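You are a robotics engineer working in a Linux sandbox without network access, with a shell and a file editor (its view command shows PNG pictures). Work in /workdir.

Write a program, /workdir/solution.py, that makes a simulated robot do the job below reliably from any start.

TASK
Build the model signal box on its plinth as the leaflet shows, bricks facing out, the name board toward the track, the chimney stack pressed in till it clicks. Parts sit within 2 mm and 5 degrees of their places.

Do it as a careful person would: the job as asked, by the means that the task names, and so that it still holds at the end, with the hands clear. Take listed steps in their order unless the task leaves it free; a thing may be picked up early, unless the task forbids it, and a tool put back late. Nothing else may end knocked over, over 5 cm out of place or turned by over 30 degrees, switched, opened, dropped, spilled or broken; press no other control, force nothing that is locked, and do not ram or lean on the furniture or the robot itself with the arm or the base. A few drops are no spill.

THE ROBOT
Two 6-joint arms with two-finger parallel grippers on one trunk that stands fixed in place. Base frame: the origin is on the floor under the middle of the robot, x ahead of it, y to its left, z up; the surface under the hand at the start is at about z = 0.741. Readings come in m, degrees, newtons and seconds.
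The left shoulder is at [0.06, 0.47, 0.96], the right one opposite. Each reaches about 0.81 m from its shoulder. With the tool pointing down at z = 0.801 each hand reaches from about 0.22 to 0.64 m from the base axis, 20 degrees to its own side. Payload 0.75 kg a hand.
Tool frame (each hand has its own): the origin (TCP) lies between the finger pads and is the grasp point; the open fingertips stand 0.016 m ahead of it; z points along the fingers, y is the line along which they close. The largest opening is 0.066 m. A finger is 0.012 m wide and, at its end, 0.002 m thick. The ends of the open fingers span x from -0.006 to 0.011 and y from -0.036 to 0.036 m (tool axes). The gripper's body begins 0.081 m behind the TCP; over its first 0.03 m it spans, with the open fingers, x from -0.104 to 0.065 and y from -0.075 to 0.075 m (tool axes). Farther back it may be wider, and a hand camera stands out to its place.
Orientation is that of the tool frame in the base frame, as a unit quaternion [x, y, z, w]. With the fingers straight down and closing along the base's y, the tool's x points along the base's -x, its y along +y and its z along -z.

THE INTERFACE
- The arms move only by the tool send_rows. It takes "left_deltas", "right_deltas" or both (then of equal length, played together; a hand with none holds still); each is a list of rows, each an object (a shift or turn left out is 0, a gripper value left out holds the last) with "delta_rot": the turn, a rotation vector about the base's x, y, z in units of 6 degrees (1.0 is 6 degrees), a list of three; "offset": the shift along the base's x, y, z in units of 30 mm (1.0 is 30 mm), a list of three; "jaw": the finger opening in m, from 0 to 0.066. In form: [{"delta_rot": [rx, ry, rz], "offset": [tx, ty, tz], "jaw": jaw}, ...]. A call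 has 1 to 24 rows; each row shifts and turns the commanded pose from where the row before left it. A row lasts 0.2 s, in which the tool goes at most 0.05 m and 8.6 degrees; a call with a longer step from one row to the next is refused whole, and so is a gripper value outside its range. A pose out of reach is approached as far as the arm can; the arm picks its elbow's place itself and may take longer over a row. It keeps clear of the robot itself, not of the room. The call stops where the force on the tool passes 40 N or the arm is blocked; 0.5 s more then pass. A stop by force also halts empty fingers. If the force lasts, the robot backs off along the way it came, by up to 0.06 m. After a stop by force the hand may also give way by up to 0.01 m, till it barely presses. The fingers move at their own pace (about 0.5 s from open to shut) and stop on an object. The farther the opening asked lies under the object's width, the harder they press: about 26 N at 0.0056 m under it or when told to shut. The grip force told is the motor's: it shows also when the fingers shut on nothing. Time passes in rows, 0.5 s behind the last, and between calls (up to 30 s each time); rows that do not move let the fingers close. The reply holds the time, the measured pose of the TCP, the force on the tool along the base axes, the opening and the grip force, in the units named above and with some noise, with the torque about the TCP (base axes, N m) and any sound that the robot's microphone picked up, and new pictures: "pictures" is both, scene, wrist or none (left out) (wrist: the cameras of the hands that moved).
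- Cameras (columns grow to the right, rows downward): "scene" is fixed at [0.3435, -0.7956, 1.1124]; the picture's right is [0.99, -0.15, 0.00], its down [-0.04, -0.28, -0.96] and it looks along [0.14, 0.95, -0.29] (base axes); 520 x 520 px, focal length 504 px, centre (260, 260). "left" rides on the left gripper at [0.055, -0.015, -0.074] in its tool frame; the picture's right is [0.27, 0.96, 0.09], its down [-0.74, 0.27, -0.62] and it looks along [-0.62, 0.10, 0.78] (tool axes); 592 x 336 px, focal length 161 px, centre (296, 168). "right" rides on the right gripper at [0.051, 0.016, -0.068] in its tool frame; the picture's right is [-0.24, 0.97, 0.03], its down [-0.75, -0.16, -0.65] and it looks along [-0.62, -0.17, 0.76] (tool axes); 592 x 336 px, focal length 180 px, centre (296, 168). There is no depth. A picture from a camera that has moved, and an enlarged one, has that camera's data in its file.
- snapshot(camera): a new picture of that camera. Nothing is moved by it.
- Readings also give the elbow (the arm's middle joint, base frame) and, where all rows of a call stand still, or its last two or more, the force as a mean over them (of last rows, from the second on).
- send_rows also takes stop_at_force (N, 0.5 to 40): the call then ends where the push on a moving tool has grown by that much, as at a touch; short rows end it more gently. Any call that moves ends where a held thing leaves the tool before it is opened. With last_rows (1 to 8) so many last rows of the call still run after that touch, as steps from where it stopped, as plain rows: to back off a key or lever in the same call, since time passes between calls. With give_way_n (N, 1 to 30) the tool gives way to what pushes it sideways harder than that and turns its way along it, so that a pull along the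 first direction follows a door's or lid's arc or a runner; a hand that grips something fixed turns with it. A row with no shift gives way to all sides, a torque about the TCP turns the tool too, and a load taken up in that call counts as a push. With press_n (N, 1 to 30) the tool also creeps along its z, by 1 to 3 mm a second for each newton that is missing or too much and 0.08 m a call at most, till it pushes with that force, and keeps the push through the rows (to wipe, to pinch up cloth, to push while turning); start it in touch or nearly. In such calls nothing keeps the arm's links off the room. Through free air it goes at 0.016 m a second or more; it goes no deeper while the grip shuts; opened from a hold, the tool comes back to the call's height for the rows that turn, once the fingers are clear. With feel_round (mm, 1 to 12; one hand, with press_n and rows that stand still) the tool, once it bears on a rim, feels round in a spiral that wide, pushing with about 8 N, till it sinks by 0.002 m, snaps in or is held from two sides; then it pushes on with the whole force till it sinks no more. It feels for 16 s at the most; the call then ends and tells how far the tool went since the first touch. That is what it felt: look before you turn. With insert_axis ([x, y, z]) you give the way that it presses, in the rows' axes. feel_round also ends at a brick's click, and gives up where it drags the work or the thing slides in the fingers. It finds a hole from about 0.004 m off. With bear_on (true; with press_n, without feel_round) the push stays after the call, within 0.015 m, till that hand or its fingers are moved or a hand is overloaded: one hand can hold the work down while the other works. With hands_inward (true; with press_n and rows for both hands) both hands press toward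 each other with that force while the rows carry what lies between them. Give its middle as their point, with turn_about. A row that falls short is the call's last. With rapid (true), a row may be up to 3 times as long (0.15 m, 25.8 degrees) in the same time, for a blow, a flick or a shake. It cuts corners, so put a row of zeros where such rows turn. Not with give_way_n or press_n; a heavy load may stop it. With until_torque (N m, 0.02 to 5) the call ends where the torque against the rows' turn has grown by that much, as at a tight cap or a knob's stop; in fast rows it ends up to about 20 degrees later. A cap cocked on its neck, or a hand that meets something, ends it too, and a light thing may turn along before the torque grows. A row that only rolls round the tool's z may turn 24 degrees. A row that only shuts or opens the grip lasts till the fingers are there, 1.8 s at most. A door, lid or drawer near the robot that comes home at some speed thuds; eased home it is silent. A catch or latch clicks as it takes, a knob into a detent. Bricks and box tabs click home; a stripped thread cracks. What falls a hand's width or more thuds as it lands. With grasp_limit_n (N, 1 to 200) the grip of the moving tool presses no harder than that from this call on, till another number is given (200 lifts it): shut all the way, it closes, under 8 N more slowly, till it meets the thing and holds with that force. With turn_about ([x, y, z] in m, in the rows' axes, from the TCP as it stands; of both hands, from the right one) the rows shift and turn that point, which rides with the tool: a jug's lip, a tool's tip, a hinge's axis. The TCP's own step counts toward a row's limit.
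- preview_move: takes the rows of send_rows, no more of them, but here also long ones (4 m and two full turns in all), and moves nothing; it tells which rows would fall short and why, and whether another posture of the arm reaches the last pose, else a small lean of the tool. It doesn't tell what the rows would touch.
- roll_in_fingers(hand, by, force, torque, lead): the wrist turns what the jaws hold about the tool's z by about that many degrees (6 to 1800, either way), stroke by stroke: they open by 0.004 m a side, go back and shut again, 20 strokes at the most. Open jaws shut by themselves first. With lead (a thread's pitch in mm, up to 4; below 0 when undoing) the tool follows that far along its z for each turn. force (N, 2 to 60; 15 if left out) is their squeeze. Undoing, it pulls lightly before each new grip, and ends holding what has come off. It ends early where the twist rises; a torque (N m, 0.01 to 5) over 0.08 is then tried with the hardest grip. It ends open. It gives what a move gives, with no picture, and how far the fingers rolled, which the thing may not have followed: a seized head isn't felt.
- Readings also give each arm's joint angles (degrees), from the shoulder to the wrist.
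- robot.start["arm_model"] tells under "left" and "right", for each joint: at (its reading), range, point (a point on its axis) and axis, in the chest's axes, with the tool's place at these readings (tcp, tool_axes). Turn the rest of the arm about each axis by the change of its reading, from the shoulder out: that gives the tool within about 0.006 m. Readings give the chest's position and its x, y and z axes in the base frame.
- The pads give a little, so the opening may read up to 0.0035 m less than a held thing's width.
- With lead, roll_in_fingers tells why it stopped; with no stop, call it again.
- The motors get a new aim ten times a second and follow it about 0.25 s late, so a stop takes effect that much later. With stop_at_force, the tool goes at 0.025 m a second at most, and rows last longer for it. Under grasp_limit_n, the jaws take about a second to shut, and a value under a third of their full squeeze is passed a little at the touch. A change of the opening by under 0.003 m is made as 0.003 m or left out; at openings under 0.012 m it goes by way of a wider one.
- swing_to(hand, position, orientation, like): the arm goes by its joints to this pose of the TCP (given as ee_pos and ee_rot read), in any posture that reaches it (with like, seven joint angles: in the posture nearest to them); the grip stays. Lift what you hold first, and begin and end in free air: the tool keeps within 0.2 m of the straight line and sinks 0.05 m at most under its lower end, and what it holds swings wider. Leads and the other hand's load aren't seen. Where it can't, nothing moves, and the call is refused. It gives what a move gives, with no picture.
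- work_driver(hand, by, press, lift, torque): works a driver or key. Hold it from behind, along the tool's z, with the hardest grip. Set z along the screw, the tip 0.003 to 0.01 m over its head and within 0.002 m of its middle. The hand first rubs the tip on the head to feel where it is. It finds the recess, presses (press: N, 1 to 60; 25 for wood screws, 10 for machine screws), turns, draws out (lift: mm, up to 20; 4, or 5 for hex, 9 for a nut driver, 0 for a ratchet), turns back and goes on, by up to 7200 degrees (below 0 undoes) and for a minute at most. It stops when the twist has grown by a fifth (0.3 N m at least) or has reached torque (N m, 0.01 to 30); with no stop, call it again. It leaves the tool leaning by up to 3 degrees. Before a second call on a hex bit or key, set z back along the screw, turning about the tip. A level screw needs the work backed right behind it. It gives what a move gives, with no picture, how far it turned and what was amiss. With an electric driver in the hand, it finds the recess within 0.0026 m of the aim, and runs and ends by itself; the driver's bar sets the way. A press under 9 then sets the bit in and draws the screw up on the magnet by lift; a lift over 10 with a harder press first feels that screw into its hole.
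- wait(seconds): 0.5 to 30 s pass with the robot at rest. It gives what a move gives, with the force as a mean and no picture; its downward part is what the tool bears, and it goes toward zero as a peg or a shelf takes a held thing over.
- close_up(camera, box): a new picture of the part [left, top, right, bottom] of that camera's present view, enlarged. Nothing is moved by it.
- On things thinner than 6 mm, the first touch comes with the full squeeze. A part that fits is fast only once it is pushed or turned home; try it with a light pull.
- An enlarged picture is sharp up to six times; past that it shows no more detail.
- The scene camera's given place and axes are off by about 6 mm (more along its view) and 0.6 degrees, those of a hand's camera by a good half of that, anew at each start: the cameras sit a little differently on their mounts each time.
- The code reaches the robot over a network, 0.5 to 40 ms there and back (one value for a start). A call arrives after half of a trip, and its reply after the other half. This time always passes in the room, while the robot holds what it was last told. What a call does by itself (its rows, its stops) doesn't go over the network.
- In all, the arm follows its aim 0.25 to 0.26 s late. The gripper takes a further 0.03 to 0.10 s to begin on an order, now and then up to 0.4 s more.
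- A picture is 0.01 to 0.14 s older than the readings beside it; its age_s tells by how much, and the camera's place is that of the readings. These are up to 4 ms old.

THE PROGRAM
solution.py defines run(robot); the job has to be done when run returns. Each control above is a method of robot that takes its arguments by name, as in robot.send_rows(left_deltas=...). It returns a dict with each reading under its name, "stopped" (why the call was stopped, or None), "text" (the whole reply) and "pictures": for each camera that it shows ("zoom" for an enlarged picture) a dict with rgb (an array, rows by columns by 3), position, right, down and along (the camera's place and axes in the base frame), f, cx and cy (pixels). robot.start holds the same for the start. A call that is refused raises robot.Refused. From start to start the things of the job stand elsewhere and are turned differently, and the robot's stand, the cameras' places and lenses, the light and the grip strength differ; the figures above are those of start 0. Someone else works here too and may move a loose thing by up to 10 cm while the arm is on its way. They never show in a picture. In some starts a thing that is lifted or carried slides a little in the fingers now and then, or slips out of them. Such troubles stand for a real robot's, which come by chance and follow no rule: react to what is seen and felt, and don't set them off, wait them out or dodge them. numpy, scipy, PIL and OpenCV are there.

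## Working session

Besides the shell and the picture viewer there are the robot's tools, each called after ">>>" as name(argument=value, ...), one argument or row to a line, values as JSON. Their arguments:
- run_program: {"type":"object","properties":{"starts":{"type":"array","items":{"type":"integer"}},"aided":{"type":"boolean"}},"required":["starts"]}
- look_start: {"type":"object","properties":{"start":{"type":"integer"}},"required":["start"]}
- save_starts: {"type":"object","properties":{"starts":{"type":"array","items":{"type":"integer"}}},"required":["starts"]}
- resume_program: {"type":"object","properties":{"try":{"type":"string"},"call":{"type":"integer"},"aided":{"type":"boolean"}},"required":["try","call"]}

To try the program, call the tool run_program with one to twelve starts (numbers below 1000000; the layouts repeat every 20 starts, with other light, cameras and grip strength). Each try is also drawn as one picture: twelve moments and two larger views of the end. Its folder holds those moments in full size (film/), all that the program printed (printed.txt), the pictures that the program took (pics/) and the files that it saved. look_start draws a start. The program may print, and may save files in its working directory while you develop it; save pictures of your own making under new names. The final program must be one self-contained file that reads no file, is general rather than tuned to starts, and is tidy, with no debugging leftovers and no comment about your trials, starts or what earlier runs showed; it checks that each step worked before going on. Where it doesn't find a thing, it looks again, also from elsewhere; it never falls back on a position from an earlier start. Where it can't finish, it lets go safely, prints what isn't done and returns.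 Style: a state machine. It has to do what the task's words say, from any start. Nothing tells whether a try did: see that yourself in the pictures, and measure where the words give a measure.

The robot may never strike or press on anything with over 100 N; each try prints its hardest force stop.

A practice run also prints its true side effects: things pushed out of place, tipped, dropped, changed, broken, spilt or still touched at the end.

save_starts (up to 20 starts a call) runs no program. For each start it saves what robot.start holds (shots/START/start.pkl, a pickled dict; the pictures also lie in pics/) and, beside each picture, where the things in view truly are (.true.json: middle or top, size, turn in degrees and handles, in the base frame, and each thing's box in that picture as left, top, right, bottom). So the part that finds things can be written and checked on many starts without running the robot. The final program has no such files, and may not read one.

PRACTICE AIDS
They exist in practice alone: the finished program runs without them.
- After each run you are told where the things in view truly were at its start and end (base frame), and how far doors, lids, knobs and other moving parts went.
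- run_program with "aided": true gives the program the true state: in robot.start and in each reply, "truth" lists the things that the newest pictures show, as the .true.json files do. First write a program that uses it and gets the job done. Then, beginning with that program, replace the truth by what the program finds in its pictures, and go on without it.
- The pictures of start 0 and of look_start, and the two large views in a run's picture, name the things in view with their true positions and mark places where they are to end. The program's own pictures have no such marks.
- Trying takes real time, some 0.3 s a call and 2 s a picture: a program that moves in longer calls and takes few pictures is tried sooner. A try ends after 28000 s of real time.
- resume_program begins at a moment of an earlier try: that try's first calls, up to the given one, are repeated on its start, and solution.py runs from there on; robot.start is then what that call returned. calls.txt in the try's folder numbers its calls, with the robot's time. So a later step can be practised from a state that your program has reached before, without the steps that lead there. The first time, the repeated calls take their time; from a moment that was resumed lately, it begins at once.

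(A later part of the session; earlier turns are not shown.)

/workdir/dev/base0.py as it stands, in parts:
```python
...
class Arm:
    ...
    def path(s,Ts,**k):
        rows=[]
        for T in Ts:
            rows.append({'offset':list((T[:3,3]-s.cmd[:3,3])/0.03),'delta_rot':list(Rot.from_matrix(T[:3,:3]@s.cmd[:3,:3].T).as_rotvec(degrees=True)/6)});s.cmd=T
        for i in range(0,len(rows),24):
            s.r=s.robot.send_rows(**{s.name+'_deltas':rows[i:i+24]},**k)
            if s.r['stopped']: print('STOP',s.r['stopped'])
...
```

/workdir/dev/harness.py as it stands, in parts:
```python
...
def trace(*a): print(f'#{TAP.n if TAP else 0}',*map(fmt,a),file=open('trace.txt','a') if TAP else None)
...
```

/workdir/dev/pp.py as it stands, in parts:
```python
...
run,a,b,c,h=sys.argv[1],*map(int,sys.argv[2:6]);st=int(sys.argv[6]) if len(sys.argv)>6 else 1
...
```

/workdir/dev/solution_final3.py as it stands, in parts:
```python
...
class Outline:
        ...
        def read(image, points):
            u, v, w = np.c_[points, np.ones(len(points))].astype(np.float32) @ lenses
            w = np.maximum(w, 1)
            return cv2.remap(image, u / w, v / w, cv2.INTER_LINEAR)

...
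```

```bash
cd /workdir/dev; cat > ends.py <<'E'
import numpy as np,sys
# order: two, flue, door, one, floor, levers, stove, desk, cabin, roof, stairs, chimney ; x y z yaw (mm, deg), '-' = hidden
D={
98:"339 132 787 -97;375 127 787 83;362 173 787 173;351 85 787 -7;357 129 811 -98;349 135 829 -98;-;-;357 129 836 -98;356 128 869 -98;347 58 786 -97;370 156 894 80",
88:"417 36 795 -90;455 37 795 90;435 82 795 -179;435 -9 795 0;434 36 820 -90;425 42 839 -90;443 67 841 -179;443 23 834 -89;434 36 846 -90;434 36 880 -89;436 -38 795 -90;443 67 906 -89",
97:"383 25 780 -87;421 27 780 93;398 72 780 -177;404 -20 780 3;402 26 806 -87;393 31 824 -87;-;412 14 820 -87;403 27 832 -87;403 27 866 -87;406 -49 779 -87;411 59 893 -177",
84:"432 16 792 -93;471 14 792 87;453 63 792 177;447 -31 792 -4;451 16 818 -94;442 23 837 -93;462 46 839 176;460 2 832 86;451 16 844 -94;451 15 879 -94;446 -61 791 -93;463 46 906 176",
80:"399 31 789 -90;439 30 789 90;419 78 789 180;419 -17 789 0;418 31 815 -90;409 37 835 -91;427 62 837 180;427 17 830 90;418 31 842 -90;417 31 877 -90;418 -47 788 -90;427 63 904 -90",
81:"429 46 787 -91;467 45 787 89;448 90 787 179;447 1 787 -1;448 45 812 -90;439 51 830 -89;456 76 833 -91;457 32 826 -91;448 45 837 -90;448 45 871 -90;447 -28 786 -91;457 75 897 90",
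82:"391 26 780 -96;429 22 780 84;414 70 780 174;404 -20 780 -6;408 24 805 -96;400 31 823 -96;420 54 826 -96;-;408 24 830 -96;408 24 864 -96;402 -48 779 -97;421 53 889 85",
83:"379 -68 780 -88;417 -66 780 92;396 -20 780 -178;399 -112 780 2;398 -66 806 -88;388 -61 824 -88;405 -35 827 2;407 -79 820 92;398 -66 832 -88;398 -66 866 -88;400 -141 780 -88;406 -34 892 -178",
85:"423 -12 795 -91;461 -13 795 89;442 33 795 179;440 -58 795 -1;441 -12 821 -91;432 -7 839 -91;450 18 842 -1;450 -26 835 -91;441 -13 847 -91;441 -13 881 -91;439 -87 795 -91;451 17 907 90",
86:"445 -50 793 -95;484 -53 793 85;467 -5 793 175;460 -98 793 -5;463 -52 818 -94;454 -46 837 -94;474 -21 840 -4;471 -66 833 -94;463 -52 845 -95;464 -52 880 -95;458 -127 792 -95;476 -21 906 176",
89:"444 11 779 -89;481 13 779 91;461 56 779 -178;463 -33 779 1;461 11 803 -89;452 17 822 -89;469 41 824 -89;470 -2 817 -89;461 12 829 -89;461 12 862 -89;463 -61 778 -88;470 42 887 91",
}
exec(open('ends_more.py').read()) if __import__('os').path.exists('ends_more.py') else 0
N='two flue door one floor levers stove desk cabin roof stairs chimney'.split()
# nominal box middles about the building's middle (x along track), turn, folds
M=np.array([(0,-18.45,37.85),(0,20.1,37.85),(-47.7,0,37.85),(47.45,0,37.85),(0,0,64),(-6,-9.5,83.5),(-32,9,86),(14,9.5,78.6),(0.2,-.5,91),(0,0,126.5),(77.5,0,37),(-32,10,153.2)])
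A=np.array([0,180,-90,90,0,0,0,0,0,0,0,0]);F=np.array([1,1,1,1,1,1,4,2,1,1,1,4])
for k,s in D.items():
    if len(sys.argv)>1 and str(k) not in sys.argv: continue
    r=s.split(';');ok=np.array([x!='-' for x in r]);P=np.array([x.split() for x in r if x!='-'],float);m=M[ok]
    th=np.median(((P[:4,3]-A[:4])+180)%360-180);c,sn=np.cos(np.radians(th)),np.sin(np.radians(th))
    m=m@np.array([[c,-sn,0],[sn,c,0],[0,0,1]]).T;m-=m[:4].mean(0);p=P[:,:3]-P[:4,:3].mean(0)
    sc=(m*p).sum()/(m*m).sum();e=np.linalg.norm(p-sc*m,axis=1);per=360/F[ok];a=np.abs((P[:,3]-th-A[ok]+per/2)%per-per/2)
    n=np.array(N)[ok];print(k,'scale %.3f worst %.1f mm (%s), %.0f deg (%s); hidden:'%(sc,e.max(),n[e.argmax()],a.max(),n[a.argmax()]),*np.array(N)[~ok])
E
python ends.py; cat pp.py; ls ../runs/043_start86/pics | grep png | sed -n '100,150p' | tr '\n' ' '
```

```text
98 scale 0.926 worst 1.7 mm (chimney), 3 deg (chimney); hidden: stove desk
88 scale 0.960 worst 1.7 mm (chimney), 1 deg (door); hidden:
97 scale 0.975 worst 2.7 mm (cabin), 0 deg (two); hidden: stove
84 scale 0.986 worst 1.4 mm (cabin), 1 deg (one); hidden:
80 scale 0.998 worst 1.7 mm (roof), 1 deg (levers); hidden:
81 scale 0.949 worst 1.2 mm (cabin), 2 deg (levers); hidden:
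82 scale 0.946 worst 1.2 mm (floor), 1 deg (stairs); hidden: desk
83 scale 0.971 worst 1.4 mm (cabin), 0 deg (two); hidden:
85 scale 0.968 worst 1.3 mm (chimney), 1 deg (chimney); hidden:
86 scale 0.979 worst 1.6 mm (levers), 1 deg (floor); hidden:
89 scale 0.936 worst 1.2 mm (desk), 1 deg (door); hidden:
# usage: pp.py run from to cols height [step] -> /tmp/a.png  (pictures of a clean run)
import sys,glob,cv2,os,numpy as np
run,a,b,c,h=sys.argv[1],*map(int,sys.argv[2:6]);st=int(sys.argv[6]) if len(sys.argv)>6 else 1
fs=sorted(((int(os.path.basename(f).split('_')[0]),f) for f in glob.glob(f'/workdir/runs/{run}/pics/*_zoom.png')));calls=[int(l.split()[0]) for l in open(f'/workdir/runs/{run}/calls.txt') if 'close_up' in l];print(len(fs),len(calls));fs=[(n,f) for n,(_,f) in zip(calls[::-1],fs[::-1])][::-1];fs=[x for x in fs if a<=x[0]<=b][::st];ims=[]
for n,f in fs:
    im=cv2.imread(f);w=int(h*1.4);s=min(h/im.shape[0],w/im.shape[1]);im=cv2.resize(im,None,fx=s,fy=s,interpolation=cv2.INTER_AREA)
    im=np.pad(im,((0,h-im.shape[0]),(0,w-im.shape[1]),(0,0)));cv2.putText(im,str(n),(3,14),0,0.5,(0,255,255),2);ims.append(im)
ims+=[ims[0]*0]*(-len(ims)%c)
cv2.imwrite('/tmp/a.png',np.vstack([np.hstack(ims[i:i+c]) for i in range(0,len(ims),c)]));print(len(fs))
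1127_zoom.png 1128_zoom.png 1129_zoom.png 1130_zoom.png 1133_zoom.png 1136_zoom.png 1140_zoom.png 1143_zoom.png 1152_zoom.png 1153_zoom.png 1154_zoom.png 1155_zoom.png 115_zoom.png 1162_zoom.png 1163_zoom.png 1164_zoom.png 116_zoom.png 1174_zoom.png 1175_zoom.png 1176_zoom.png 1178_zoom.png 1179_zoom.png 1180_zoom.png 1182_zoom.png 1183_zoom.png 1184_zoom.png 1189_zoom.png 118_zoom.png 1190_zoom.png 1191_zoom.png 1197_zoom.png 1198_zoom.png 1199_zoom.png 119_zoom.png 1200_zoom.png 1201_zoom.png 1203_zoom.png 1206_zoom.png 1210_zoom.png 1213_zoom.png 1223_zoom.png 1224_zoom.png 1225_zoom.png 1226_zoom.png 122_zoom.png 1234_zoom.png 1235_zoom.png 1236_zoom.png 123_zoom.png 1244_zoom.png 1245_zoom.png 
```

```bash
cd /workdir && python - <<'E'
import glob,re,numpy as np
R=[]
for f in sorted(glob.glob('runs/0[23]*/trace.txt')):
    L=[l for l in open(f) if ' slid ' in l and 'plays' in l and l.split('plays')[1].count('[')==3]
    if len(L)>=3:
        v=np.mean([[list(map(float,x.split())) for x in re.findall(r'\[(.*?)\]',l.split('plays')[1])] for l in L[-2:]],0)
        R.append(v);print(f[5:16],np.round(v[:,:2],1).tolist(),'sum',np.round(v.sum(0),1),round(np.linalg.norm(v.sum(0)[:2]),1))
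R=np.array(R);print(R.mean(0).round(2),R.std(0).round(2))
E
sed -n 1,140p src/50_site.py
```

```text
023_start22 [[-0.4, -0.2], [0.2, 0.6], [0.2, 0.4]] sum [ 0.   0.7 -0.1] 0.7
023_start24 [[1.1, 0.5], [-1.5, -0.2], [-0.3, -0.3]] sum [-0.8  0.  -0.1] 0.8
023_start25 [[-0.2, 0.5], [-0.7, -0.5], [-0.2, -0.4]] sum [-1.1 -0.3 -0.1] 1.2
023_start27 [[-0.7, 0.7], [0.0, -0.5], [0.1, -1.0]] sum [-0.5 -0.9 -0.1] 1.0
024_start40 [[-0.3, 0.3], [-0.6, -0.5], [-0.4, -0.2]] sum [-1.3 -0.5 -0.2] 1.4
024_start41 [[0.5, -0.8], [0.3, -0.2], [0.3, 0.2]] sum [ 1.1 -0.7 -0.2] 1.3
024_start43 [[0.3, 0.2], [-0.0, 0.0], [-0.4, 0.1]] sum [-0.1  0.4 -0.3] 0.4
024_start46 [[0.2, -0.6], [-0.0, 0.4], [0.5, 0.2]] sum [ 0.6  0.1 -0.1] 0.6
024_start49 [[0.0, 0.2], [0.2, -0.4], [0.2, -0.0]] sum [ 0.3 -0.3 -0.4] 0.5
026_start48 [[0.3, -0.1], [-0.4, -0.8], [-0.4, 0.0]] sum [-0.4 -0.9 -0. ] 1.0
026_start52 [[-0.1, 0.4], [0.7, 0.4], [-0.1, -0.2]] sum [ 0.4  0.5 -0.1] 0.7
026_start77 [[0.2, 0.7], [0.6, 0.4], [-0.2, 0.2]] sum [0.7 1.3 0.1] 1.5
029_start30 [[0.5, -1.6], [0.3, 1.6], [0.3, -0.4]] sum [ 1.1 -0.5 -0. ] 1.2
029_start31 [[-0.4, -0.6], [-0.1, 1.2], [-0.2, 0.4]] sum [-0.7  1.  -0.1] 1.2
029_start33 [[0.4, 0.7], [0.2, 0.2], [0.0, 0.2]] sum [0.6 1.2 0.1] 1.3
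029_start34 [[-0.1, 0.2], [0.4, 0.3], [0.7, 0.5]] sum [ 1.   1.  -0.1] 1.4
029_start35 [[0.7, -0.6], [-0.1, 0.5], [0.3, 0.3]] sum [ 0.9  0.2 -0.2] 0.9
029_start36 [[0.1, 0.5], [0.6, 0.4], [0.4, 0.4]] sum [1.1 1.3 0. ] 1.7
030_start38 [[-0.0, -0.9], [0.5, 0.3], [0.4, 0.6]] sum [ 0.9 -0.   0.2] 0.9
030_start39 [[-0.1, 0.5], [-0.5, 0.3], [-0.4, 0.4]] sum [-0.9  1.2 -0.1] 1.5
030_start42 [[-0.3, -0.6], [-0.1, 0.4], [0.3, 0.3]] sum [-0.1  0.1 -0.2] 0.2
030_start44 [[-0.2, -0.6], [-0.7, 0.4], [-0.1, -0.1]] sum [-1.  -0.3  0.1] 1.0
030_start45 [[0.0, 0.3], [0.3, -0.3], [0.0, -0.1]] sum [ 0.4 -0.1 -0.1] 0.4
031_start58 [[0.3, -0.4], [0.4, 0.1], [0.4, -0.1]] sum [ 1.  -0.5 -0.2] 1.1
031_start61 [[-0.1, -0.1], [0.4, 0.3], [0.7, 0.5]] sum [0.9 0.7 0.1] 1.2
031_start62 [[0.0, 0.7], [-0.4, -0.7], [0.0, -0.2]] sum [-0.4 -0.2  0.1] 0.4
031_start63 [[-0.3, -0.0], [-0.2, 0.4], [0.0, 0.7]] sum [-0.5  1.1 -0.3] 1.2
031_start64 [[-0.4, 0.1], [-0.2, 0.4], [0.0, 0.5]] sum [-0.6  0.9  0.2] 1.1
031_start67 [[0.3, -0.9], [0.3, -0.3], [0.4, -0.3]] sum [ 1.  -1.5 -0.2] 1.8
035_start71 [[-0.5, 0.6], [-0.7, 0.3], [-0.5, -0.5]] sum [-1.8  0.4 -0. ] 1.8
035_start74 [[0.1, 0.6], [-0.0, -0.6], [0.6, -0.4]] sum [ 0.6 -0.4 -0.2] 0.8
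035_start75 [[0.2, -0.6], [0.7, 0.4], [0.4, 0.4]] sum [ 1.2  0.3 -0.2] 1.3
035_start78 [[0.4, 0.7], [0.4, -0.8], [-0.5, 4.6]] sum [ 0.4  4.5 -1.6] 4.5
035_start79 [[-0.0, -0.4], [-0.3, -0.2], [0.0, 0.2]] sum [-0.3 -0.3  0.1] 0.5
035_start87 [[-0.6, -0.6], [0.1, 0.2], [-0.5, 0.1]] sum [-1.  -0.3  0.1] 1.0
036_start47 [[-0.3, -0.3], [-0.3, -0.6], [-0.0, 0.5]] sum [-0.7 -0.3  5.2] 0.7
036_start74 [[0.0, -0.7], [0.6, -0.1], [0.1, -0.5]] sum [ 0.8 -1.2 -0. ] 1.5
[[ 0.02 -0.06 -0.06]
 [ 0.01  0.07 -0.19]
 [ 0.06  0.19  0.29]] [[0.37 0.59 0.14]
 [0.48 0.52 0.21]
 [0.33 0.83 0.93]]


# ---------------------------------------------------------------------------------------------
# What is known of the work place
# ---------------------------------------------------------------------------------------------

class Relief:
    """A map of how high things stand. It rises behind the board, for the leaflet, and beside it, for other things."""

    HALF = 800    # of the map's width, in cells of a millimetre

    def __init__(self, site, bodies):
        self.back = inv(site.T)
        x, y = np.meshgrid(*[np.arange(-self.HALF, self.HALF, dtype=np.float32)] * 2, sparse=True)
        low, high = site.board.shape.low, site.board.shape.high
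        loose = apply(self.back, [body.middle for body in site.bodies()])
        behind = np.clip((y - max(high[1] + 55, loose[:, 1].max() + 40)) * 1.7, 0, 300)
        left, right = min(low[0], loose[:, 0].min()), max(high[0], loose[:, 0].max())
        beside = np.clip((np.maximum(left - x, x - right) - 70) * 1.5, 0, 70)
        self.heights = (np.maximum(behind, beside) + low[2]).astype(np.float32)
        for body in (BEAM.moved(shift(X * 4)), *bodies):
            for corners in body.shape.lumps:
                self._stamp(apply(self.back @ body.T, corners))
        self._widened = {}

    def _stamp(self, corners):
        low = np.clip(np.floor(corners.min(0)[:2]).astype(int), -self.HALF, self.HALF - 1)
        high = np.clip(np.ceil(corners.max(0)[:2]).astype(int), -self.HALF, self.HALF - 1) + 1
        x, y = np.meshgrid(np.arange(low[0], high[0]), np.arange(low[1], high[1]))
        planes = ConvexHull(corners).equations
        level = -(x[..., None] * planes[:, 0] + y[..., None] * planes[:, 1] + planes[:, 3] - 0.4)
        roofs = planes[:, 2] > -1e-3
        top = (level[..., roofs] / np.maximum(planes[roofs, 2], 1e-3)).min(-1)
        bottom = (level[..., ~roofs] / planes[~roofs, 2]).max(-1)
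        cells = y + self.HALF, x + self.HALF
        self.heights[cells] = np.maximum(self.heights[cells], np.where(top > bottom, top, -np.inf))

    def headroom(self, points, margin):
        """How far each point is above the highest thing within the margin round it."""
        if margin not in self._widened:
            disc = cv2.getStructuringElement(cv2.MORPH_ELLIPSE, (2 * margin + 1,) * 2)
            self._widened[margin] = cv2.dilate(self.heights, disc)
        local = apply(self.back, points)
        cells = np.clip(local[..., :2].round().astype(int) + self.HALF, 0, 2 * self.HALF - 1)
        return local[..., 2] - self._widened[margin][cells[..., 1], cells[..., 0]]


class Site:
    """The board's pose, the kit's scale, the plinth, and the parts that have been found."""

    ROUGHLY = shift((400, 0, 750)) @ turn(Z, -90), 0.96    # where the search for the plinth is centred

    def __init__(self):
        self.parts = {}
        self.built = []
        self.place(*self.ROUGHLY)

    def place(self, T, scale):
        self.T, self.scale = T, scale
        self.shapes = {name: full_size(name).scaled(scale) for name in (*GROUNDS, *PARTS)}
        self.table, self.board, self.plinth = (Body(self.shapes[name], T) for name in GROUNDS)

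    @property
    def building(self):
        return [self.plinth, *(self.parts[name] for name in self.built)]

    @property
    def storeys(self):
        """The seated parts that have seats for others."""
        return [name for name in self.built if any(part.parent == name for part in PARTS.values())]

    def stack(self, name):
        """A seated part and all that it carries."""
        return [self.parts[name], *(body for child in self.built if PARTS[child].parent == name
                                    for body in self.stack(child))]

    @property
    def ground_floor(self):
        """The corners of a box round the piers, the lower ones first."""
        corners = [(BOX_X + x, BOX_Y + y, z) for z in (0, 66) for x in (-60, 60) for y in (-32, 32)]
        return apply(self.plinth.T, np.multiply(corners, self.scale))

    def seat(self, name):
        """Where a part belongs, going by where the part that holds it is."""
        part = PARTS[name]
        parent = self.parts[part.parent].T if part.parent in self.built else (
            self.seat(part.parent) if part.parent in PARTS else self.plinth.T)
        return parent @ pose(part.seat[:3, :3], part.seat[:3, 3] * self.scale)

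    def in_seat(self, name):
        """Whether a part stands in its seat, though maybe not all the way down."""
        T = self.parts[name].T
        return any(apart(T, seat) < 5 and angle(T, seat) < 11 for seat in self.seat(name) @ PARTS[name].like_turns)

    def bodies(self, but=None):
        return [self.board, self.plinth, *(body for name, body in self.parts.items() if name != but)]

    def relief(self, but=None):
        return Relief(self, self.bodies(but))


class Cameras:
    """Takes enlarged pictures, and finds from the plinth exactly where they were taken."""

    def __init__(self, robot, site, arms):
        self.robot, self.site, self.arms = robot, site, arms
        self.lenses = {name: (p['f'], np.array([p['cx'], p['cy']]), np.array(p['rgb'].shape[1::-1]))
                       for name, p in robot.start['pictures'].items()}
        self.scene_pose = camera_pose(robot.start['pictures']['scene'])

    def pose_of(self, name):
        return self.scene_pose if name == 'scene' else self.arms[name].camera_at(self.arms[name].q)

    def window(self, name, centre, zoom, T=None):
        """A view of the part of the camera's picture round that pixel."""
        size = self.lenses[name][2]
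        half = size / 2 / np.clip(zoom, 1, 6)
        centre = np.clip(centre, half, size - half)
        box_ = np.r_[centre - half, centre + half].round().astype(int).tolist()
        picture = self.robot.close_up(camera=name, box=box_)['pictures']['zoom']
        T = self.pose_of(name) if T is None else T
        blockers = [BEAM]
        for arm in self.arms.values():
            if arm.name == name:
                blockers += fingers_at(T @ inv(arm.mount), arm.opening)
            else:
                blockers += [Body(HAND, arm.tool), *fingers_at(arm.tool, arm.opening)]
        centre = np.array([picture['cx'], picture['cy']]) - 0.5
        view = View(name, np.asarray(picture['rgb']), picture['f'], centre, T, blockers)
        self.prepare(view)
        return view

    def prepare(self, view):
        view.mask([])
        view.balance([self.site.table, self.site.board, self.site.plinth])

    def whole(self, name):
        return self.window(name, self.lenses[name][1], 1)

    def close_on(self, name, points, T=None):
```

```bash
cd /workdir && f=$(ls shots/*/pics/*scene.true.json shots/*/*scene.true.json 2>/dev/null | head -1); head -c 700 $f; echo; ls runs/042_start97/film | head -30 | tr '\n' ' '; python - <<'E'
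import glob,re,numpy as np
for name in ('floor','cabin','roof'):
    rows=[]
    for f in sorted(glob.glob('runs/0[23]*/trace.txt')):
        c=None
        for l in open(f):
            if '-- attempt' in l: c=eval(re.search(r'\(.*?\)',l).group())
            if f'SEATED {name} ' in l and c:
                x=list(map(float,re.search(r'\[(.*?)\]',l).group(1).split()))
                if abs(x[2])<1: rows.append((*c,x[0],x[1],x[5]));break
    R=np.array(rows);print(name,len(R))
    for c in sorted(set(map(tuple,R[:,:2]))):
        r=R[(R[:,:2]==c).all(1)];print('  ',c,len(r),r[:,2:].mean(0).round(2),r[:,2:].std(0).round(2))
E
```

```text
{"time_s": 0.0, "things": [{"name": "two-window wall", "centre": [0.499, 0.246, 0.775], "size": [0.088, 0.005, 0.047], "yaw": -92.0, "tilt": 0, "foot_top_z": [0.752, 0.799], "box": [263, 245, 269, 278]}, {"name": "flue wall", "centre": [0.448, 0.242, 0.775], "size": [0.088, 0.008, 0.047], "yaw": -90.0, "tilt": 2, "foot_top_z": [0.751, 0.799], "box": [240, 247, 247, 270]}, {"name": "door wall", "centre": [0.371, 0.282, 0.775], "size": [0.03, 0.005, 0.047], "yaw": -90.0, "tilt": 0, "foot_top_z": [0.752, 0.799], "box": [205, 247, 208, 267]}, {"name": "one-window wall", "centre": [0.371, 0.202, 0.775], "size": [0.03, 0.005, 0.047], "yaw": -90.0, "tilt": 0, "foot_top_z": [0.752, 0.799], "box": [2
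00_0s.png 01_48s.png 02_143s.png 03_231s.png 04_369s.png 05_748s.png 06_925s.png 07_1271s.png 08_1573s.png 09_1936s.png 10_2651s.png 11_2834s.png floor 40
   (np.float64(-1.0), np.float64(-1.0)) 18 [-0.15 -0.26 -0.04] [0.27 0.63 0.13]
   (np.float64(1.0), np.float64(-1.0)) 13 [ 0.09 -0.23  0.  ] [0.26 0.37 0.17]
   (np.float64(1.0), np.float64(1.0)) 9 [ 0.04  0.28 -0.1 ] [0.25 0.53 0.19]
cabin 37
   (np.float64(-1.0), np.float64(1.0)) 10 [ 0.16  0.14 -0.04] [0.32 0.22 0.09]
   (np.float64(1.0), np.float64(1.0)) 27 [-0.06  0.16 -0.01] [0.31 0.27 0.14]
roof 37
   (np.float64(-1.0), np.float64(-1.0)) 16 [0.03 0.   0.12] [0.25 0.29 0.17]
   (np.float64(-1.0), np.float64(1.0)) 1 [ 0.31  0.25 -0.26] [0. 0. 0.]
   (np.float64(1.0), np.float64(-1.0)) 18 [-0.16 -0.06  0.07] [0.39 0.29 0.18]
   (np.float64(1.0), np.float64(1.0)) 2 [ 0.18  0.05 -0.05] [0.14 0.12 0.18]
```

```bash
cd /workdir && python - <<'E'
import glob,re,numpy as np
R=[]
for f in sorted(glob.glob('runs/0[23]*/trace.txt')):
    last=None;rows=[]
    for l in open(f):
        if ' slid ' in l and 'plays' in l:
            last=np.array([list(map(float,x.split())) for x in re.findall(r'\[(.*?)\]',l.split('plays')[1])])
            if len(last)==3: rows.append((state,last.sum(0)[:2]))
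        if ' STATE ' in l: state=l.split()[2]
    st=[s for s,_ in rows]
    if 'INSERT' in st and st[-1]=='CHECK':
        ins=[v for s,v in rows if s=='INSERT'];pr=[v for s,v in rows if s=='PRESS']
        print(f[5:16],ins[0].round(1),ins[-1].round(1),pr[-1].round(1) if pr else '   -   ',rows[-1][1].round(1))
        R.append([ins[0],ins[-1],pr[-1] if pr else [np.nan]*2,rows[-1][1]])
R=np.array(R);R=R[np.abs(R[:,3]).max(1)<3];print(np.sqrt(np.nanmean(R**2,0)).round(2))
E
cat src/40_arm.py | sed -n 95,271p
```

```text
023_start22 [-0.8  0. ] [-0.6  0.8] [-0.   0.7] [0.1 0.7]
023_start24 [ 0.5 -0.2] [-0.8  0.5] [-0.8 -0. ] [-0.8  0.1]
023_start25 [-0.4  0.4] [-0.2  0. ] [-1.2 -0.4] [-1.1 -0.3]
023_start27 [ 1.2 -1.1] [ 0.7 -1.5] [-0.7 -1.1] [-0.3 -0.6]
024_start40 [-0.1 -0.1] [-1.3 -0.3] [-1.3 -0.5] [-1.3 -0.5]
024_start41 [ 0.5 -1. ] [ 1.1 -0.8] [ 1.1 -0.8] [ 1.1 -0.7]
024_start43 [-0.9  0.1] [-0.2  1.1] [-0.1  0.2] [-0.1  0.5]
024_start46 [ 0.9 -1. ] [ 0.  -0.7] [ 0.8 -0. ] [0.4 0.2]
024_start49 [-0.9 -0.1] [ 0.8 -0.8] [ 0.4 -0.4] [ 0.2 -0.2]
026_start48 [ 0.1 -0.8] [-0.6 -1.2] [-0.5 -0.8] [-0.4 -1. ]
026_start52 [-0.8  0.1] [0.3 0.4] [0.2 0. ] [0.7 1. ]
026_start77 [0.2 0.3] [0.4 0.3] [0.3 1.3] [1.2 1.3]
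029_start30 [-1.  -1.1] [1.  0.5] [ 1.2 -0.5] [ 1.  -0.5]
029_start31 [0.2 0.7] [-0.4  0.9] [-0.7  0.9] [-0.8  1.1]
029_start33 [0.9 0.1] [-0.5  1.2] [1.  1.2] [0.3 1. ]
029_start34 [-0.2 -0.6] [1.3 0.6] [1. 1.] [1. 1.]
029_start35 [-0.3 -0.5] [ 0.9 -0.1] [0.9 0.2] [0.8 0.2]
029_start36 [-0.9  0.9] [0.7 1.5] [1.1 1.6] [1.1 1. ]
030_start38 [ 1.2 -0.7] [ 1.  -0.3] [ 1.  -0.1] [0.8 0. ]
030_start39 [-0.1 -0.4] [-0.5  0.8] [-0.9  1.2] [-0.9  1.2]
030_start42 [-0.8 -0.1] [-0.6 -0.1] [-0.4  0.3] [ 0.1 -0. ]
030_start44 [ 0.2 -0.9] [-0.9  0.8] [-0.9  0.1] [-1.1 -0.7]
030_start45 [-0.4  1.1] [ 0.7 -0.3] [ 0.3 -0.1] [ 0.4 -0.2]
[[0.68 0.66]
 [0.75 0.79]
 [0.82 0.75]
 [0.79 0.73]]
        picture = robot.start['pictures'][name]
        self.mount = inv(self.reading @ TCP_TO_TIPS) @ camera_pose(picture)
        self.f, self.size = picture['f'], np.array(picture['rgb'].shape[1::-1])
        self.gaze = unit((0, -0.28 * self.size[1], self.f))
        self.home = np.radians([-10 * self.side, -28, 95, 0, 80, 0])

    # Kinematics; all of it takes arrays of postures or poses as well.

    def _links(self, q):
        waist = spin(2, q[..., 0])
        elbow = self.shoulder + (waist @ spin(1, q[..., 1] + CRANK))[..., 2] * UPPER_ARM
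        forearm = waist @ spin(1, q[..., 1] + q[..., 2] - np.pi / 2) @ spin(0, q[..., 3])
        hand = forearm @ spin(1, q[..., 4]) @ spin(0, q[..., 5]) @ TOOL_AXES
        return waist, elbow, forearm, elbow + forearm[..., 0] * FOREARM, hand

    def forward(self, q):
        *_, wrist, hand = self._links(q)
        T = np.zeros(q.shape[:-1] + (4, 4))
        T[..., :3, :3], T[..., :3, 3], T[..., 3, 3] = hand, wrist + hand[..., 2] * WRIST_TO_TCP, 1
        return T

    def inverse(self, T):
        x, y, z = np.moveaxis(T[..., :3, 3] - T[..., :3, 2] * WRIST_TO_TCP - self.shoulder, -1, 0)
        far = np.clip(np.sqrt(x * x + y * y + z * z), 10, UPPER_ARM + FOREARM - 0.1)
        waist = np.arctan2(y, x)
        raised = np.arccos((UPPER_ARM ** 2 + far ** 2 - FOREARM ** 2) / (2 * UPPER_ARM * far))
        upper = np.arctan2(np.hypot(x, y), z) - raised
        bend = np.arccos((far ** 2 - UPPER_ARM ** 2 - FOREARM ** 2) / (2 * UPPER_ARM * FOREARM))
        M = spin(1, np.pi / 2 - upper - bend) @ spin(2, -waist) @ T[..., :3, :3] @ TOOL_AXES.T
        return np.stack([waist, upper - CRANK, bend + CRANK, np.arctan2(M[..., 1, 0], -M[..., 2, 0]),
                         np.arccos(np.clip(M[..., 0, 0], -1, 1)), np.arctan2(M[..., 0, 1], M[..., 0, 2])], -1)

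    def loads(self, q):
        """Roughly the torques that the arm's weight puts on its joints, in newton metres."""
        waist, elbow, forearm, wrist, hand = self._links(q)
        weights = ((self.shoulder / 3 + elbow / 1.5, 7.8), (0.35 * elbow + 0.65 * wrist, 6.9),
                   (wrist + 95 * hand[..., 2], 7.4))
        hinges = ((self.shoulder, waist[..., 1], 0), (elbow, waist[..., 1], 1), (wrist, forearm[..., 0], 2),
                  (wrist, forearm[..., 1], 2))
        torques = np.zeros(q.shape)
        for joint, (point, axis, first) in enumerate(hinges, 1):
            lever = sum((centre - point) * newtons for centre, newtons in weights[first:]) / 1000
            torques[..., joint] = lever[..., 0] * axis[..., 1] - lever[..., 1] * axis[..., 0]
        return torques

    def _misreading(self, q):
        offset, sag, sine, cosine, _ = self.errors
        return offset + sag * self.loads(q) + sine * np.sin(q) + cosine * np.cos(q)

    def tool_at(self, q):
        return self.bias @ self.forward(q + self._misreading(q)) @ TCP_TO_TIPS @ untwist(self.errors[-1])

    def camera_at(self, q):
        return self.tool_at(q) @ self.mount

    def posture(self, tool):
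        """The joint readings at which the fingers truly are at this pose."""
        true = self.inverse(inv(self.bias) @ tool @ inv(TCP_TO_TIPS @ untwist(self.errors[-1])))
        return true - self._misreading(true - self._misreading(true))

    def leeway(self, tool):
        """By how many degrees the joints stay inside their working ranges at this pose."""
        q = self.posture(tool)
        return np.degrees(np.minimum(q - JOINT_LOW, JOINT_HIGH - q).min(-1))

    @property
    def tool(self):
        return self.tool_at(self.q)

    def beads(self, q):
        """The centres and radii of balls that cover the arm."""
        _, elbow, _, wrist, _ = self._links(q)
        links = np.r_[np.linspace(self.shoulder, elbow, 8), np.linspace(elbow, wrist, 8)]
        hand = apply(self.tool_at(q), np.r_[HAND_POINTS[::3], finger_points(self.opening)[::5]])
        return np.r_[links, hand], np.repeat([55, 12], [len(links), len(hand)])

    def clearance(self, other, postures):
        """How near the arm comes to the other one in these postures."""
        theirs, their_radii = other.beads(other.q)
        return min((cdist(own, theirs) - radii[:, None] - their_radii).min()
                   for own, radii in map(self.beads, postures))

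    def sight_pose(self, target, orientation, distance):
        """The pose with that orientation from which the camera sees the target clear of the fingers."""
        tool = orientation.copy()
        tool[..., :3, 3] = target - tool[..., :3, :3] @ apply(self.mount, distance * self.gaze)
        return tool

    # Motion

    def _take(self, reply):
        self.reply = reply  # dev
        heard = str(reply.get('heard'))
        self.clicks += ('snap' in heard or 'click' in heard) - ('pop' in heard)
        self.reading = pose(Rotation.from_quat(reply[self.name + '_ee_rot']).as_matrix(),
                            np.array(reply[self.name + '_ee_pos']) * 1000)
        self.q = self.inverse(self.reading)
        self.opening = reply[self.name + '_grip_width'] * 1000
        self.lift = reply[self.name + '_ft_force'][2]  # dev

    def _send(self, rows, **options):
        reply = self.robot.send_rows(**{self.name + '_deltas': rows}, **options)
        self._take(reply)
        if reply['stopped']:
            self.command = self.reading
            raise Trouble(f"the {self.name} arm stopped: {reply['stopped']}")
        if 'out of reach' in reply['text']:
            self.command = self.holding
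            raise Trouble(f'the {self.name} arm fell short')

    @property
    def holding(self):
        """The command that holds the arm where it is."""
        return self.forward(self.q - SAG * self.loads(self.q))

    @property
    def aim(self):
        """The posture that the motors are told to take."""
        return self.inverse(self.command)

    def drive(self, postures):
        """Gives the motors these postures as their aims, one for each row."""
        for first in range(0, len(postures), 24):
            poses = [self.command, *self.forward(np.array(postures[first:first + 24]))]
            self._send([{'offset': ((B[:3, 3] - A[:3, 3]) / 30).tolist(),
                         'delta_rot': (np.degrees(rotvec(B[:3, :3] @ A[:3, :3].T)) / 6).tolist()}
                        for A, B in zip(poses, poses[1:])])
            self.command = poses[-1]

    def ramp(self, start, end, pace=30.0):
        """Postures from one to another, with the tool going about `pace` from each to the next."""
        fine = self.forward(np.linspace(start, end, 21))
        rows = max(max(apart(a, b) / pace, angle(a, b) / (pace / 4)) for a, b in zip(fine, fine[1:])) * 20
        return list(np.linspace(start, end, int(rows) + 2)[1:])

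    def _reaching(self, tool):
        """The posture for a pose; if that is too far off, the tool leans outward till its tips get there."""
        axis = unit(np.cross(tool[:3, 2], tool[:3, 3] - self.shoulder))
        postures = self.posture([about(tool[:3, 3], turn(axis, lean)) for lean in np.arange(0, 40, 0.5)] @ tool)
        return postures[np.argmax(postures[:, 2] > JOINT_LOW[2] - OVERRUN[2])]

    def along(self, tools, q):
        """The postures that lead on from one through these poses, as nearly as the joints' ranges allow."""
        postures = np.unwrap([q, *map(self._reaching, tools)], axis=0)[1:]
        return list(np.clip(postures, JOINT_LOW - OVERRUN, JOINT_HIGH + OVERRUN))

    def move(self, postures, pace=30.0, rest=1, learn=0.0):
        """Moves through these postures and rests at the last. The aims lead the joints by their sag and
        friction; in free air, a share of the error that is left is learnt for the next move."""
        q, aims = self.q, [self.aim]
        for goal in postures:
            lead = PLAY * np.clip((goal - q) / SMALLEST_STEP, -1, 1)
            first, last = (posture + lead - SAG * self.loads(posture) for posture in (q, goal))
            aims += self.ramp(aims[-1], first) + self.ramp(first, last, pace)
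            q = goal
        self.drive(aims[1:] + aims[-1:] * rest)
        if np.abs(q - self.q).max() > 0.2:
            self.command = self.holding
            raise Trouble(f'the {self.name} arm did not get where it was sent')
        self.command = self.forward(aims[-1] - learn * np.clip(q - self.q, -0.03, 0.03))

    def follow(self, tools, pace, **options):
        self.move(self.along(tools, self.q), pace, **options)

    def bear_down(self, hardest):
        """Pushes straight down on what the fingers touch, harder in steps up to that many newtons or till
        it clicks, and eases off again. Each joint's aim gets ahead by as much as the joint gives way."""
        start, levers = self.aim, (self.tool[2, 3] - self.tool_at(self.q + 1e-3 * np.eye(6))[:, 2, 3])
        clicks = self.clicks
        for newtons in range(4, hardest + 1, 4):
            if self.clicks == clicks:
                self.drive([start + SAG * levers * min(n, newtons) for n in range(newtons - 3, newtons + 3)])
                trace('press', newtons, self.tool[:3, 3], np.array(self.reply[self.name + '_ft_force']), self.clicks)
        self.drive(self.ramp(self.aim, start, 3))

    def grip(self, opening, force=200):
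        self._send([{'jaw': float(np.clip(opening, 0, WIDE_OPEN)) / 1000}], grasp_limit_n=force)
```

```bash
cd /workdir; sed -n 1,150p src/70_rig.py; ls runs/035_start71 runs/031_start67 runs/029_start36 | grep -E "PRESS|:"
```

```text
# ---------------------------------------------------------------------------------------------
# Moving about and looking
# ---------------------------------------------------------------------------------------------

OUTLOOKS = np.array([turn(X, sideways) @ turn(Y, forward) @ turn(Z, roll) @ DOWN for roll in range(0, 360, 20)
                     for sideways in range(-45, 46, 15) for forward in range(-75, 46, 15)])


def squaring(tool, T, share=1.0):
    """That share of the motion by which closing fingers turn a part square between them."""
    cosines = tool[:3, 1] @ T[:3, :3]
    k = np.abs(cosines).argmax()
    axis = unit(np.cross(T[:3, k] * cosines[k], tool[:3, 1]))
    return about(apply(tool, -Z * 3), rot(axis * share * np.arccos(min(abs(cosines[k]), 1))))


@dataclasses.dataclass
class Load:
    """A part in the fingers."""

    arm: Arm
    name: str
    shape: Shape
    width: float
    grip: np.ndarray         # its pose in the tool's axes
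    pinched: np.ndarray      # a point of it midway between the faces that the fingers are on
    failures: int = 0        # how many steps have gone wrong in this grip

    @property
    def body(self):
        return Body(self.shape, self.arm.tool @ self.grip)

    @property
    def centred(self):
        """The part, put midway between the fingers."""
        return Body(self.shape, self.arm.tool @ shift(-Y * apply(self.grip, self.pinched)) @ self.grip)

    @property
    def held(self):
        return self.arm.opening > min(self.width / 2, 5)

    @property
    def askew(self):
        return angle(squaring(STILL, self.grip), STILL) > 6

    def tool_for(self, T):
        return T @ inv(self.grip)


class Rig:
    """Both arms and the cameras."""

    LOOSE_HEIGHT = 62    # no loose part stands higher than this
    NEAREST = 110        # the hands stay this far ahead of the robot's middle

    def __init__(self, robot, site):
        self.site = site
        self.arms = {name: Arm(robot, name) for name in ('left', 'right')}
        self.cameras = Cameras(robot, site, self.arms)
        self.calibration, self.calibrated = None, False
        self.load = None
        self.watcher = None

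    def bulk(self, arm):
        """Points on the gripper and on what it holds, in the tool's axes."""
        points = [HAND_POINTS, finger_points(arm.opening)]
        if self.load and self.load.arm is arm:
            points.append(apply(self.load.grip, np.r_[self.load.shape.corners, self.load.shape.points[:60]]))
        return np.concatenate(points)

    def other(self, arm):
        return self.arms['left' if arm.name == 'right' else 'right']

    @property
    def clear_level(self):
        """The height above which no loose part is in the way."""
        return self.site.T[2, 3] + self.LOOSE_HEIGHT + 20

    @property
    def onlookers(self):
        """The cameras that see the working hand."""
        return ['scene', self.watcher.name] if self.watcher else ['scene']

    def travel(self, arm, tool):
        """Goes from one pose in free air to another, with the other arm out of the way."""
        self.park(self.other(arm))
        self.cross(arm, tool)

    def park(self, arm):
        """Takes an arm out of the way; one that only watches goes first."""
        watcher, self.watcher = self.watcher, None
        for leaving in filter(None, (watcher, arm)):
            if np.abs(leaving.q - leaving.home).max() > 0.15:
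                self.cross(leaving, leaving.tool_at(leaving.home))

    def park_all(self):
        for arm in sorted(self.arms.values(), key=lambda arm: -arm.tool[2, 3]):
            self.park(arm)

    def cross(self, arm, end):
        """Goes up, across and down."""
        arm.bias = STILL
        start, points, relief = arm.tool, self.bulk(arm), self.site.relief()
        near = apart(start, end) < 80 and angle(start, end) < 25
        lows = [apply(T, points)[:, 2].min() - self.site.T[2, 3] for T in (start, end)]
        for height in (min(lows) if near else self.LOOSE_HEIGHT + 30) + np.arange(0, 320, 20):
            rises = np.maximum(height - np.array(lows), 0)
            up, down = (arm.along(between(T, shift(Z * rise) @ T, int(rise / 40) + 1), arm.posture(T))
                        for T, rise in zip((start, end), rises))
            swept = apply(arm.tool_at(np.linspace(up[-1], down[-1], 40)), points)
            if near and relief.headroom(swept, 8).min() > 10:
                break
            if relief.headroom(swept, 25).min() > 25 and swept[..., 2].min() > self.clear_level:
                break
        arm.move([*up, up[-1], down[-1], *down[::-1], *arm.along([end], down[0])])

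    def room_at(self, arm, tool, relief):
        return arm.leeway(tool) > 1 and relief.headroom(apply(tool, self.bulk(arm)), 16).min() > 20

    def aloft(self, arm, tool, relief):
        """Whether the hand is clear of everything at this pose, also of parts that haven't been found."""
        nearest, _, lowest = apply(tool, self.bulk(arm)).min(0)
        return nearest > self.NEAREST and lowest > self.clear_level and self.room_at(arm, tool, relief)

    def _vantages(self, arms, target, direction, distance, past=()):
        """Arms and poses from which the target can be seen past some bodies, from about that direction."""
        relief, options = self.site.relief(), []
        for arm, farther in itertools.product(arms, (0, 50, 110)):
            tools = arm.sight_pose(target, OUTLOOKS, distance + farther)
            tools = tools[arm.leeway(tools) > 6]
            off = np.arccos(np.clip(unit((tools @ arm.mount)[:, :3, 3] - target) @ unit(direction), -1, 1))
            costs = off + 0.08 * np.linalg.norm(arm.posture(tools) - arm.q, axis=1) + farther / 500
            options += zip(costs, itertools.repeat(arm), tools)
        for _, arm, tool in sorted(options, key=lambda option: option[0]):
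            eye = (tool @ arm.mount)[:3, 3]
            if self.aloft(arm, tool, relief) and not any(body.hides(target[None], eye)[0] for body in (BEAM, *past)):
                yield arm, tool

    def look_at(self, points, direction, distance, past):
        """A view of these points from one of the hands, if either can get one."""
        for arm, tool in self._vantages(self.arms.values(), points.mean(0), direction, distance, past):
            self.travel(arm, tool)
            return self.cameras.close_on(arm.name, points)

    def post_watcher(self, worker, points, direction=None):
        """Has the idle hand look at the points where the other works; if no direction is given, from across the
        scene camera's line of sight."""
        if direction is None:
runs/029_start36:
k1187_PRESS.pkl
runs/031_start67:
k1252_PRESS.pkl
runs/035_start71:
k1191_PRESS.pkl
```

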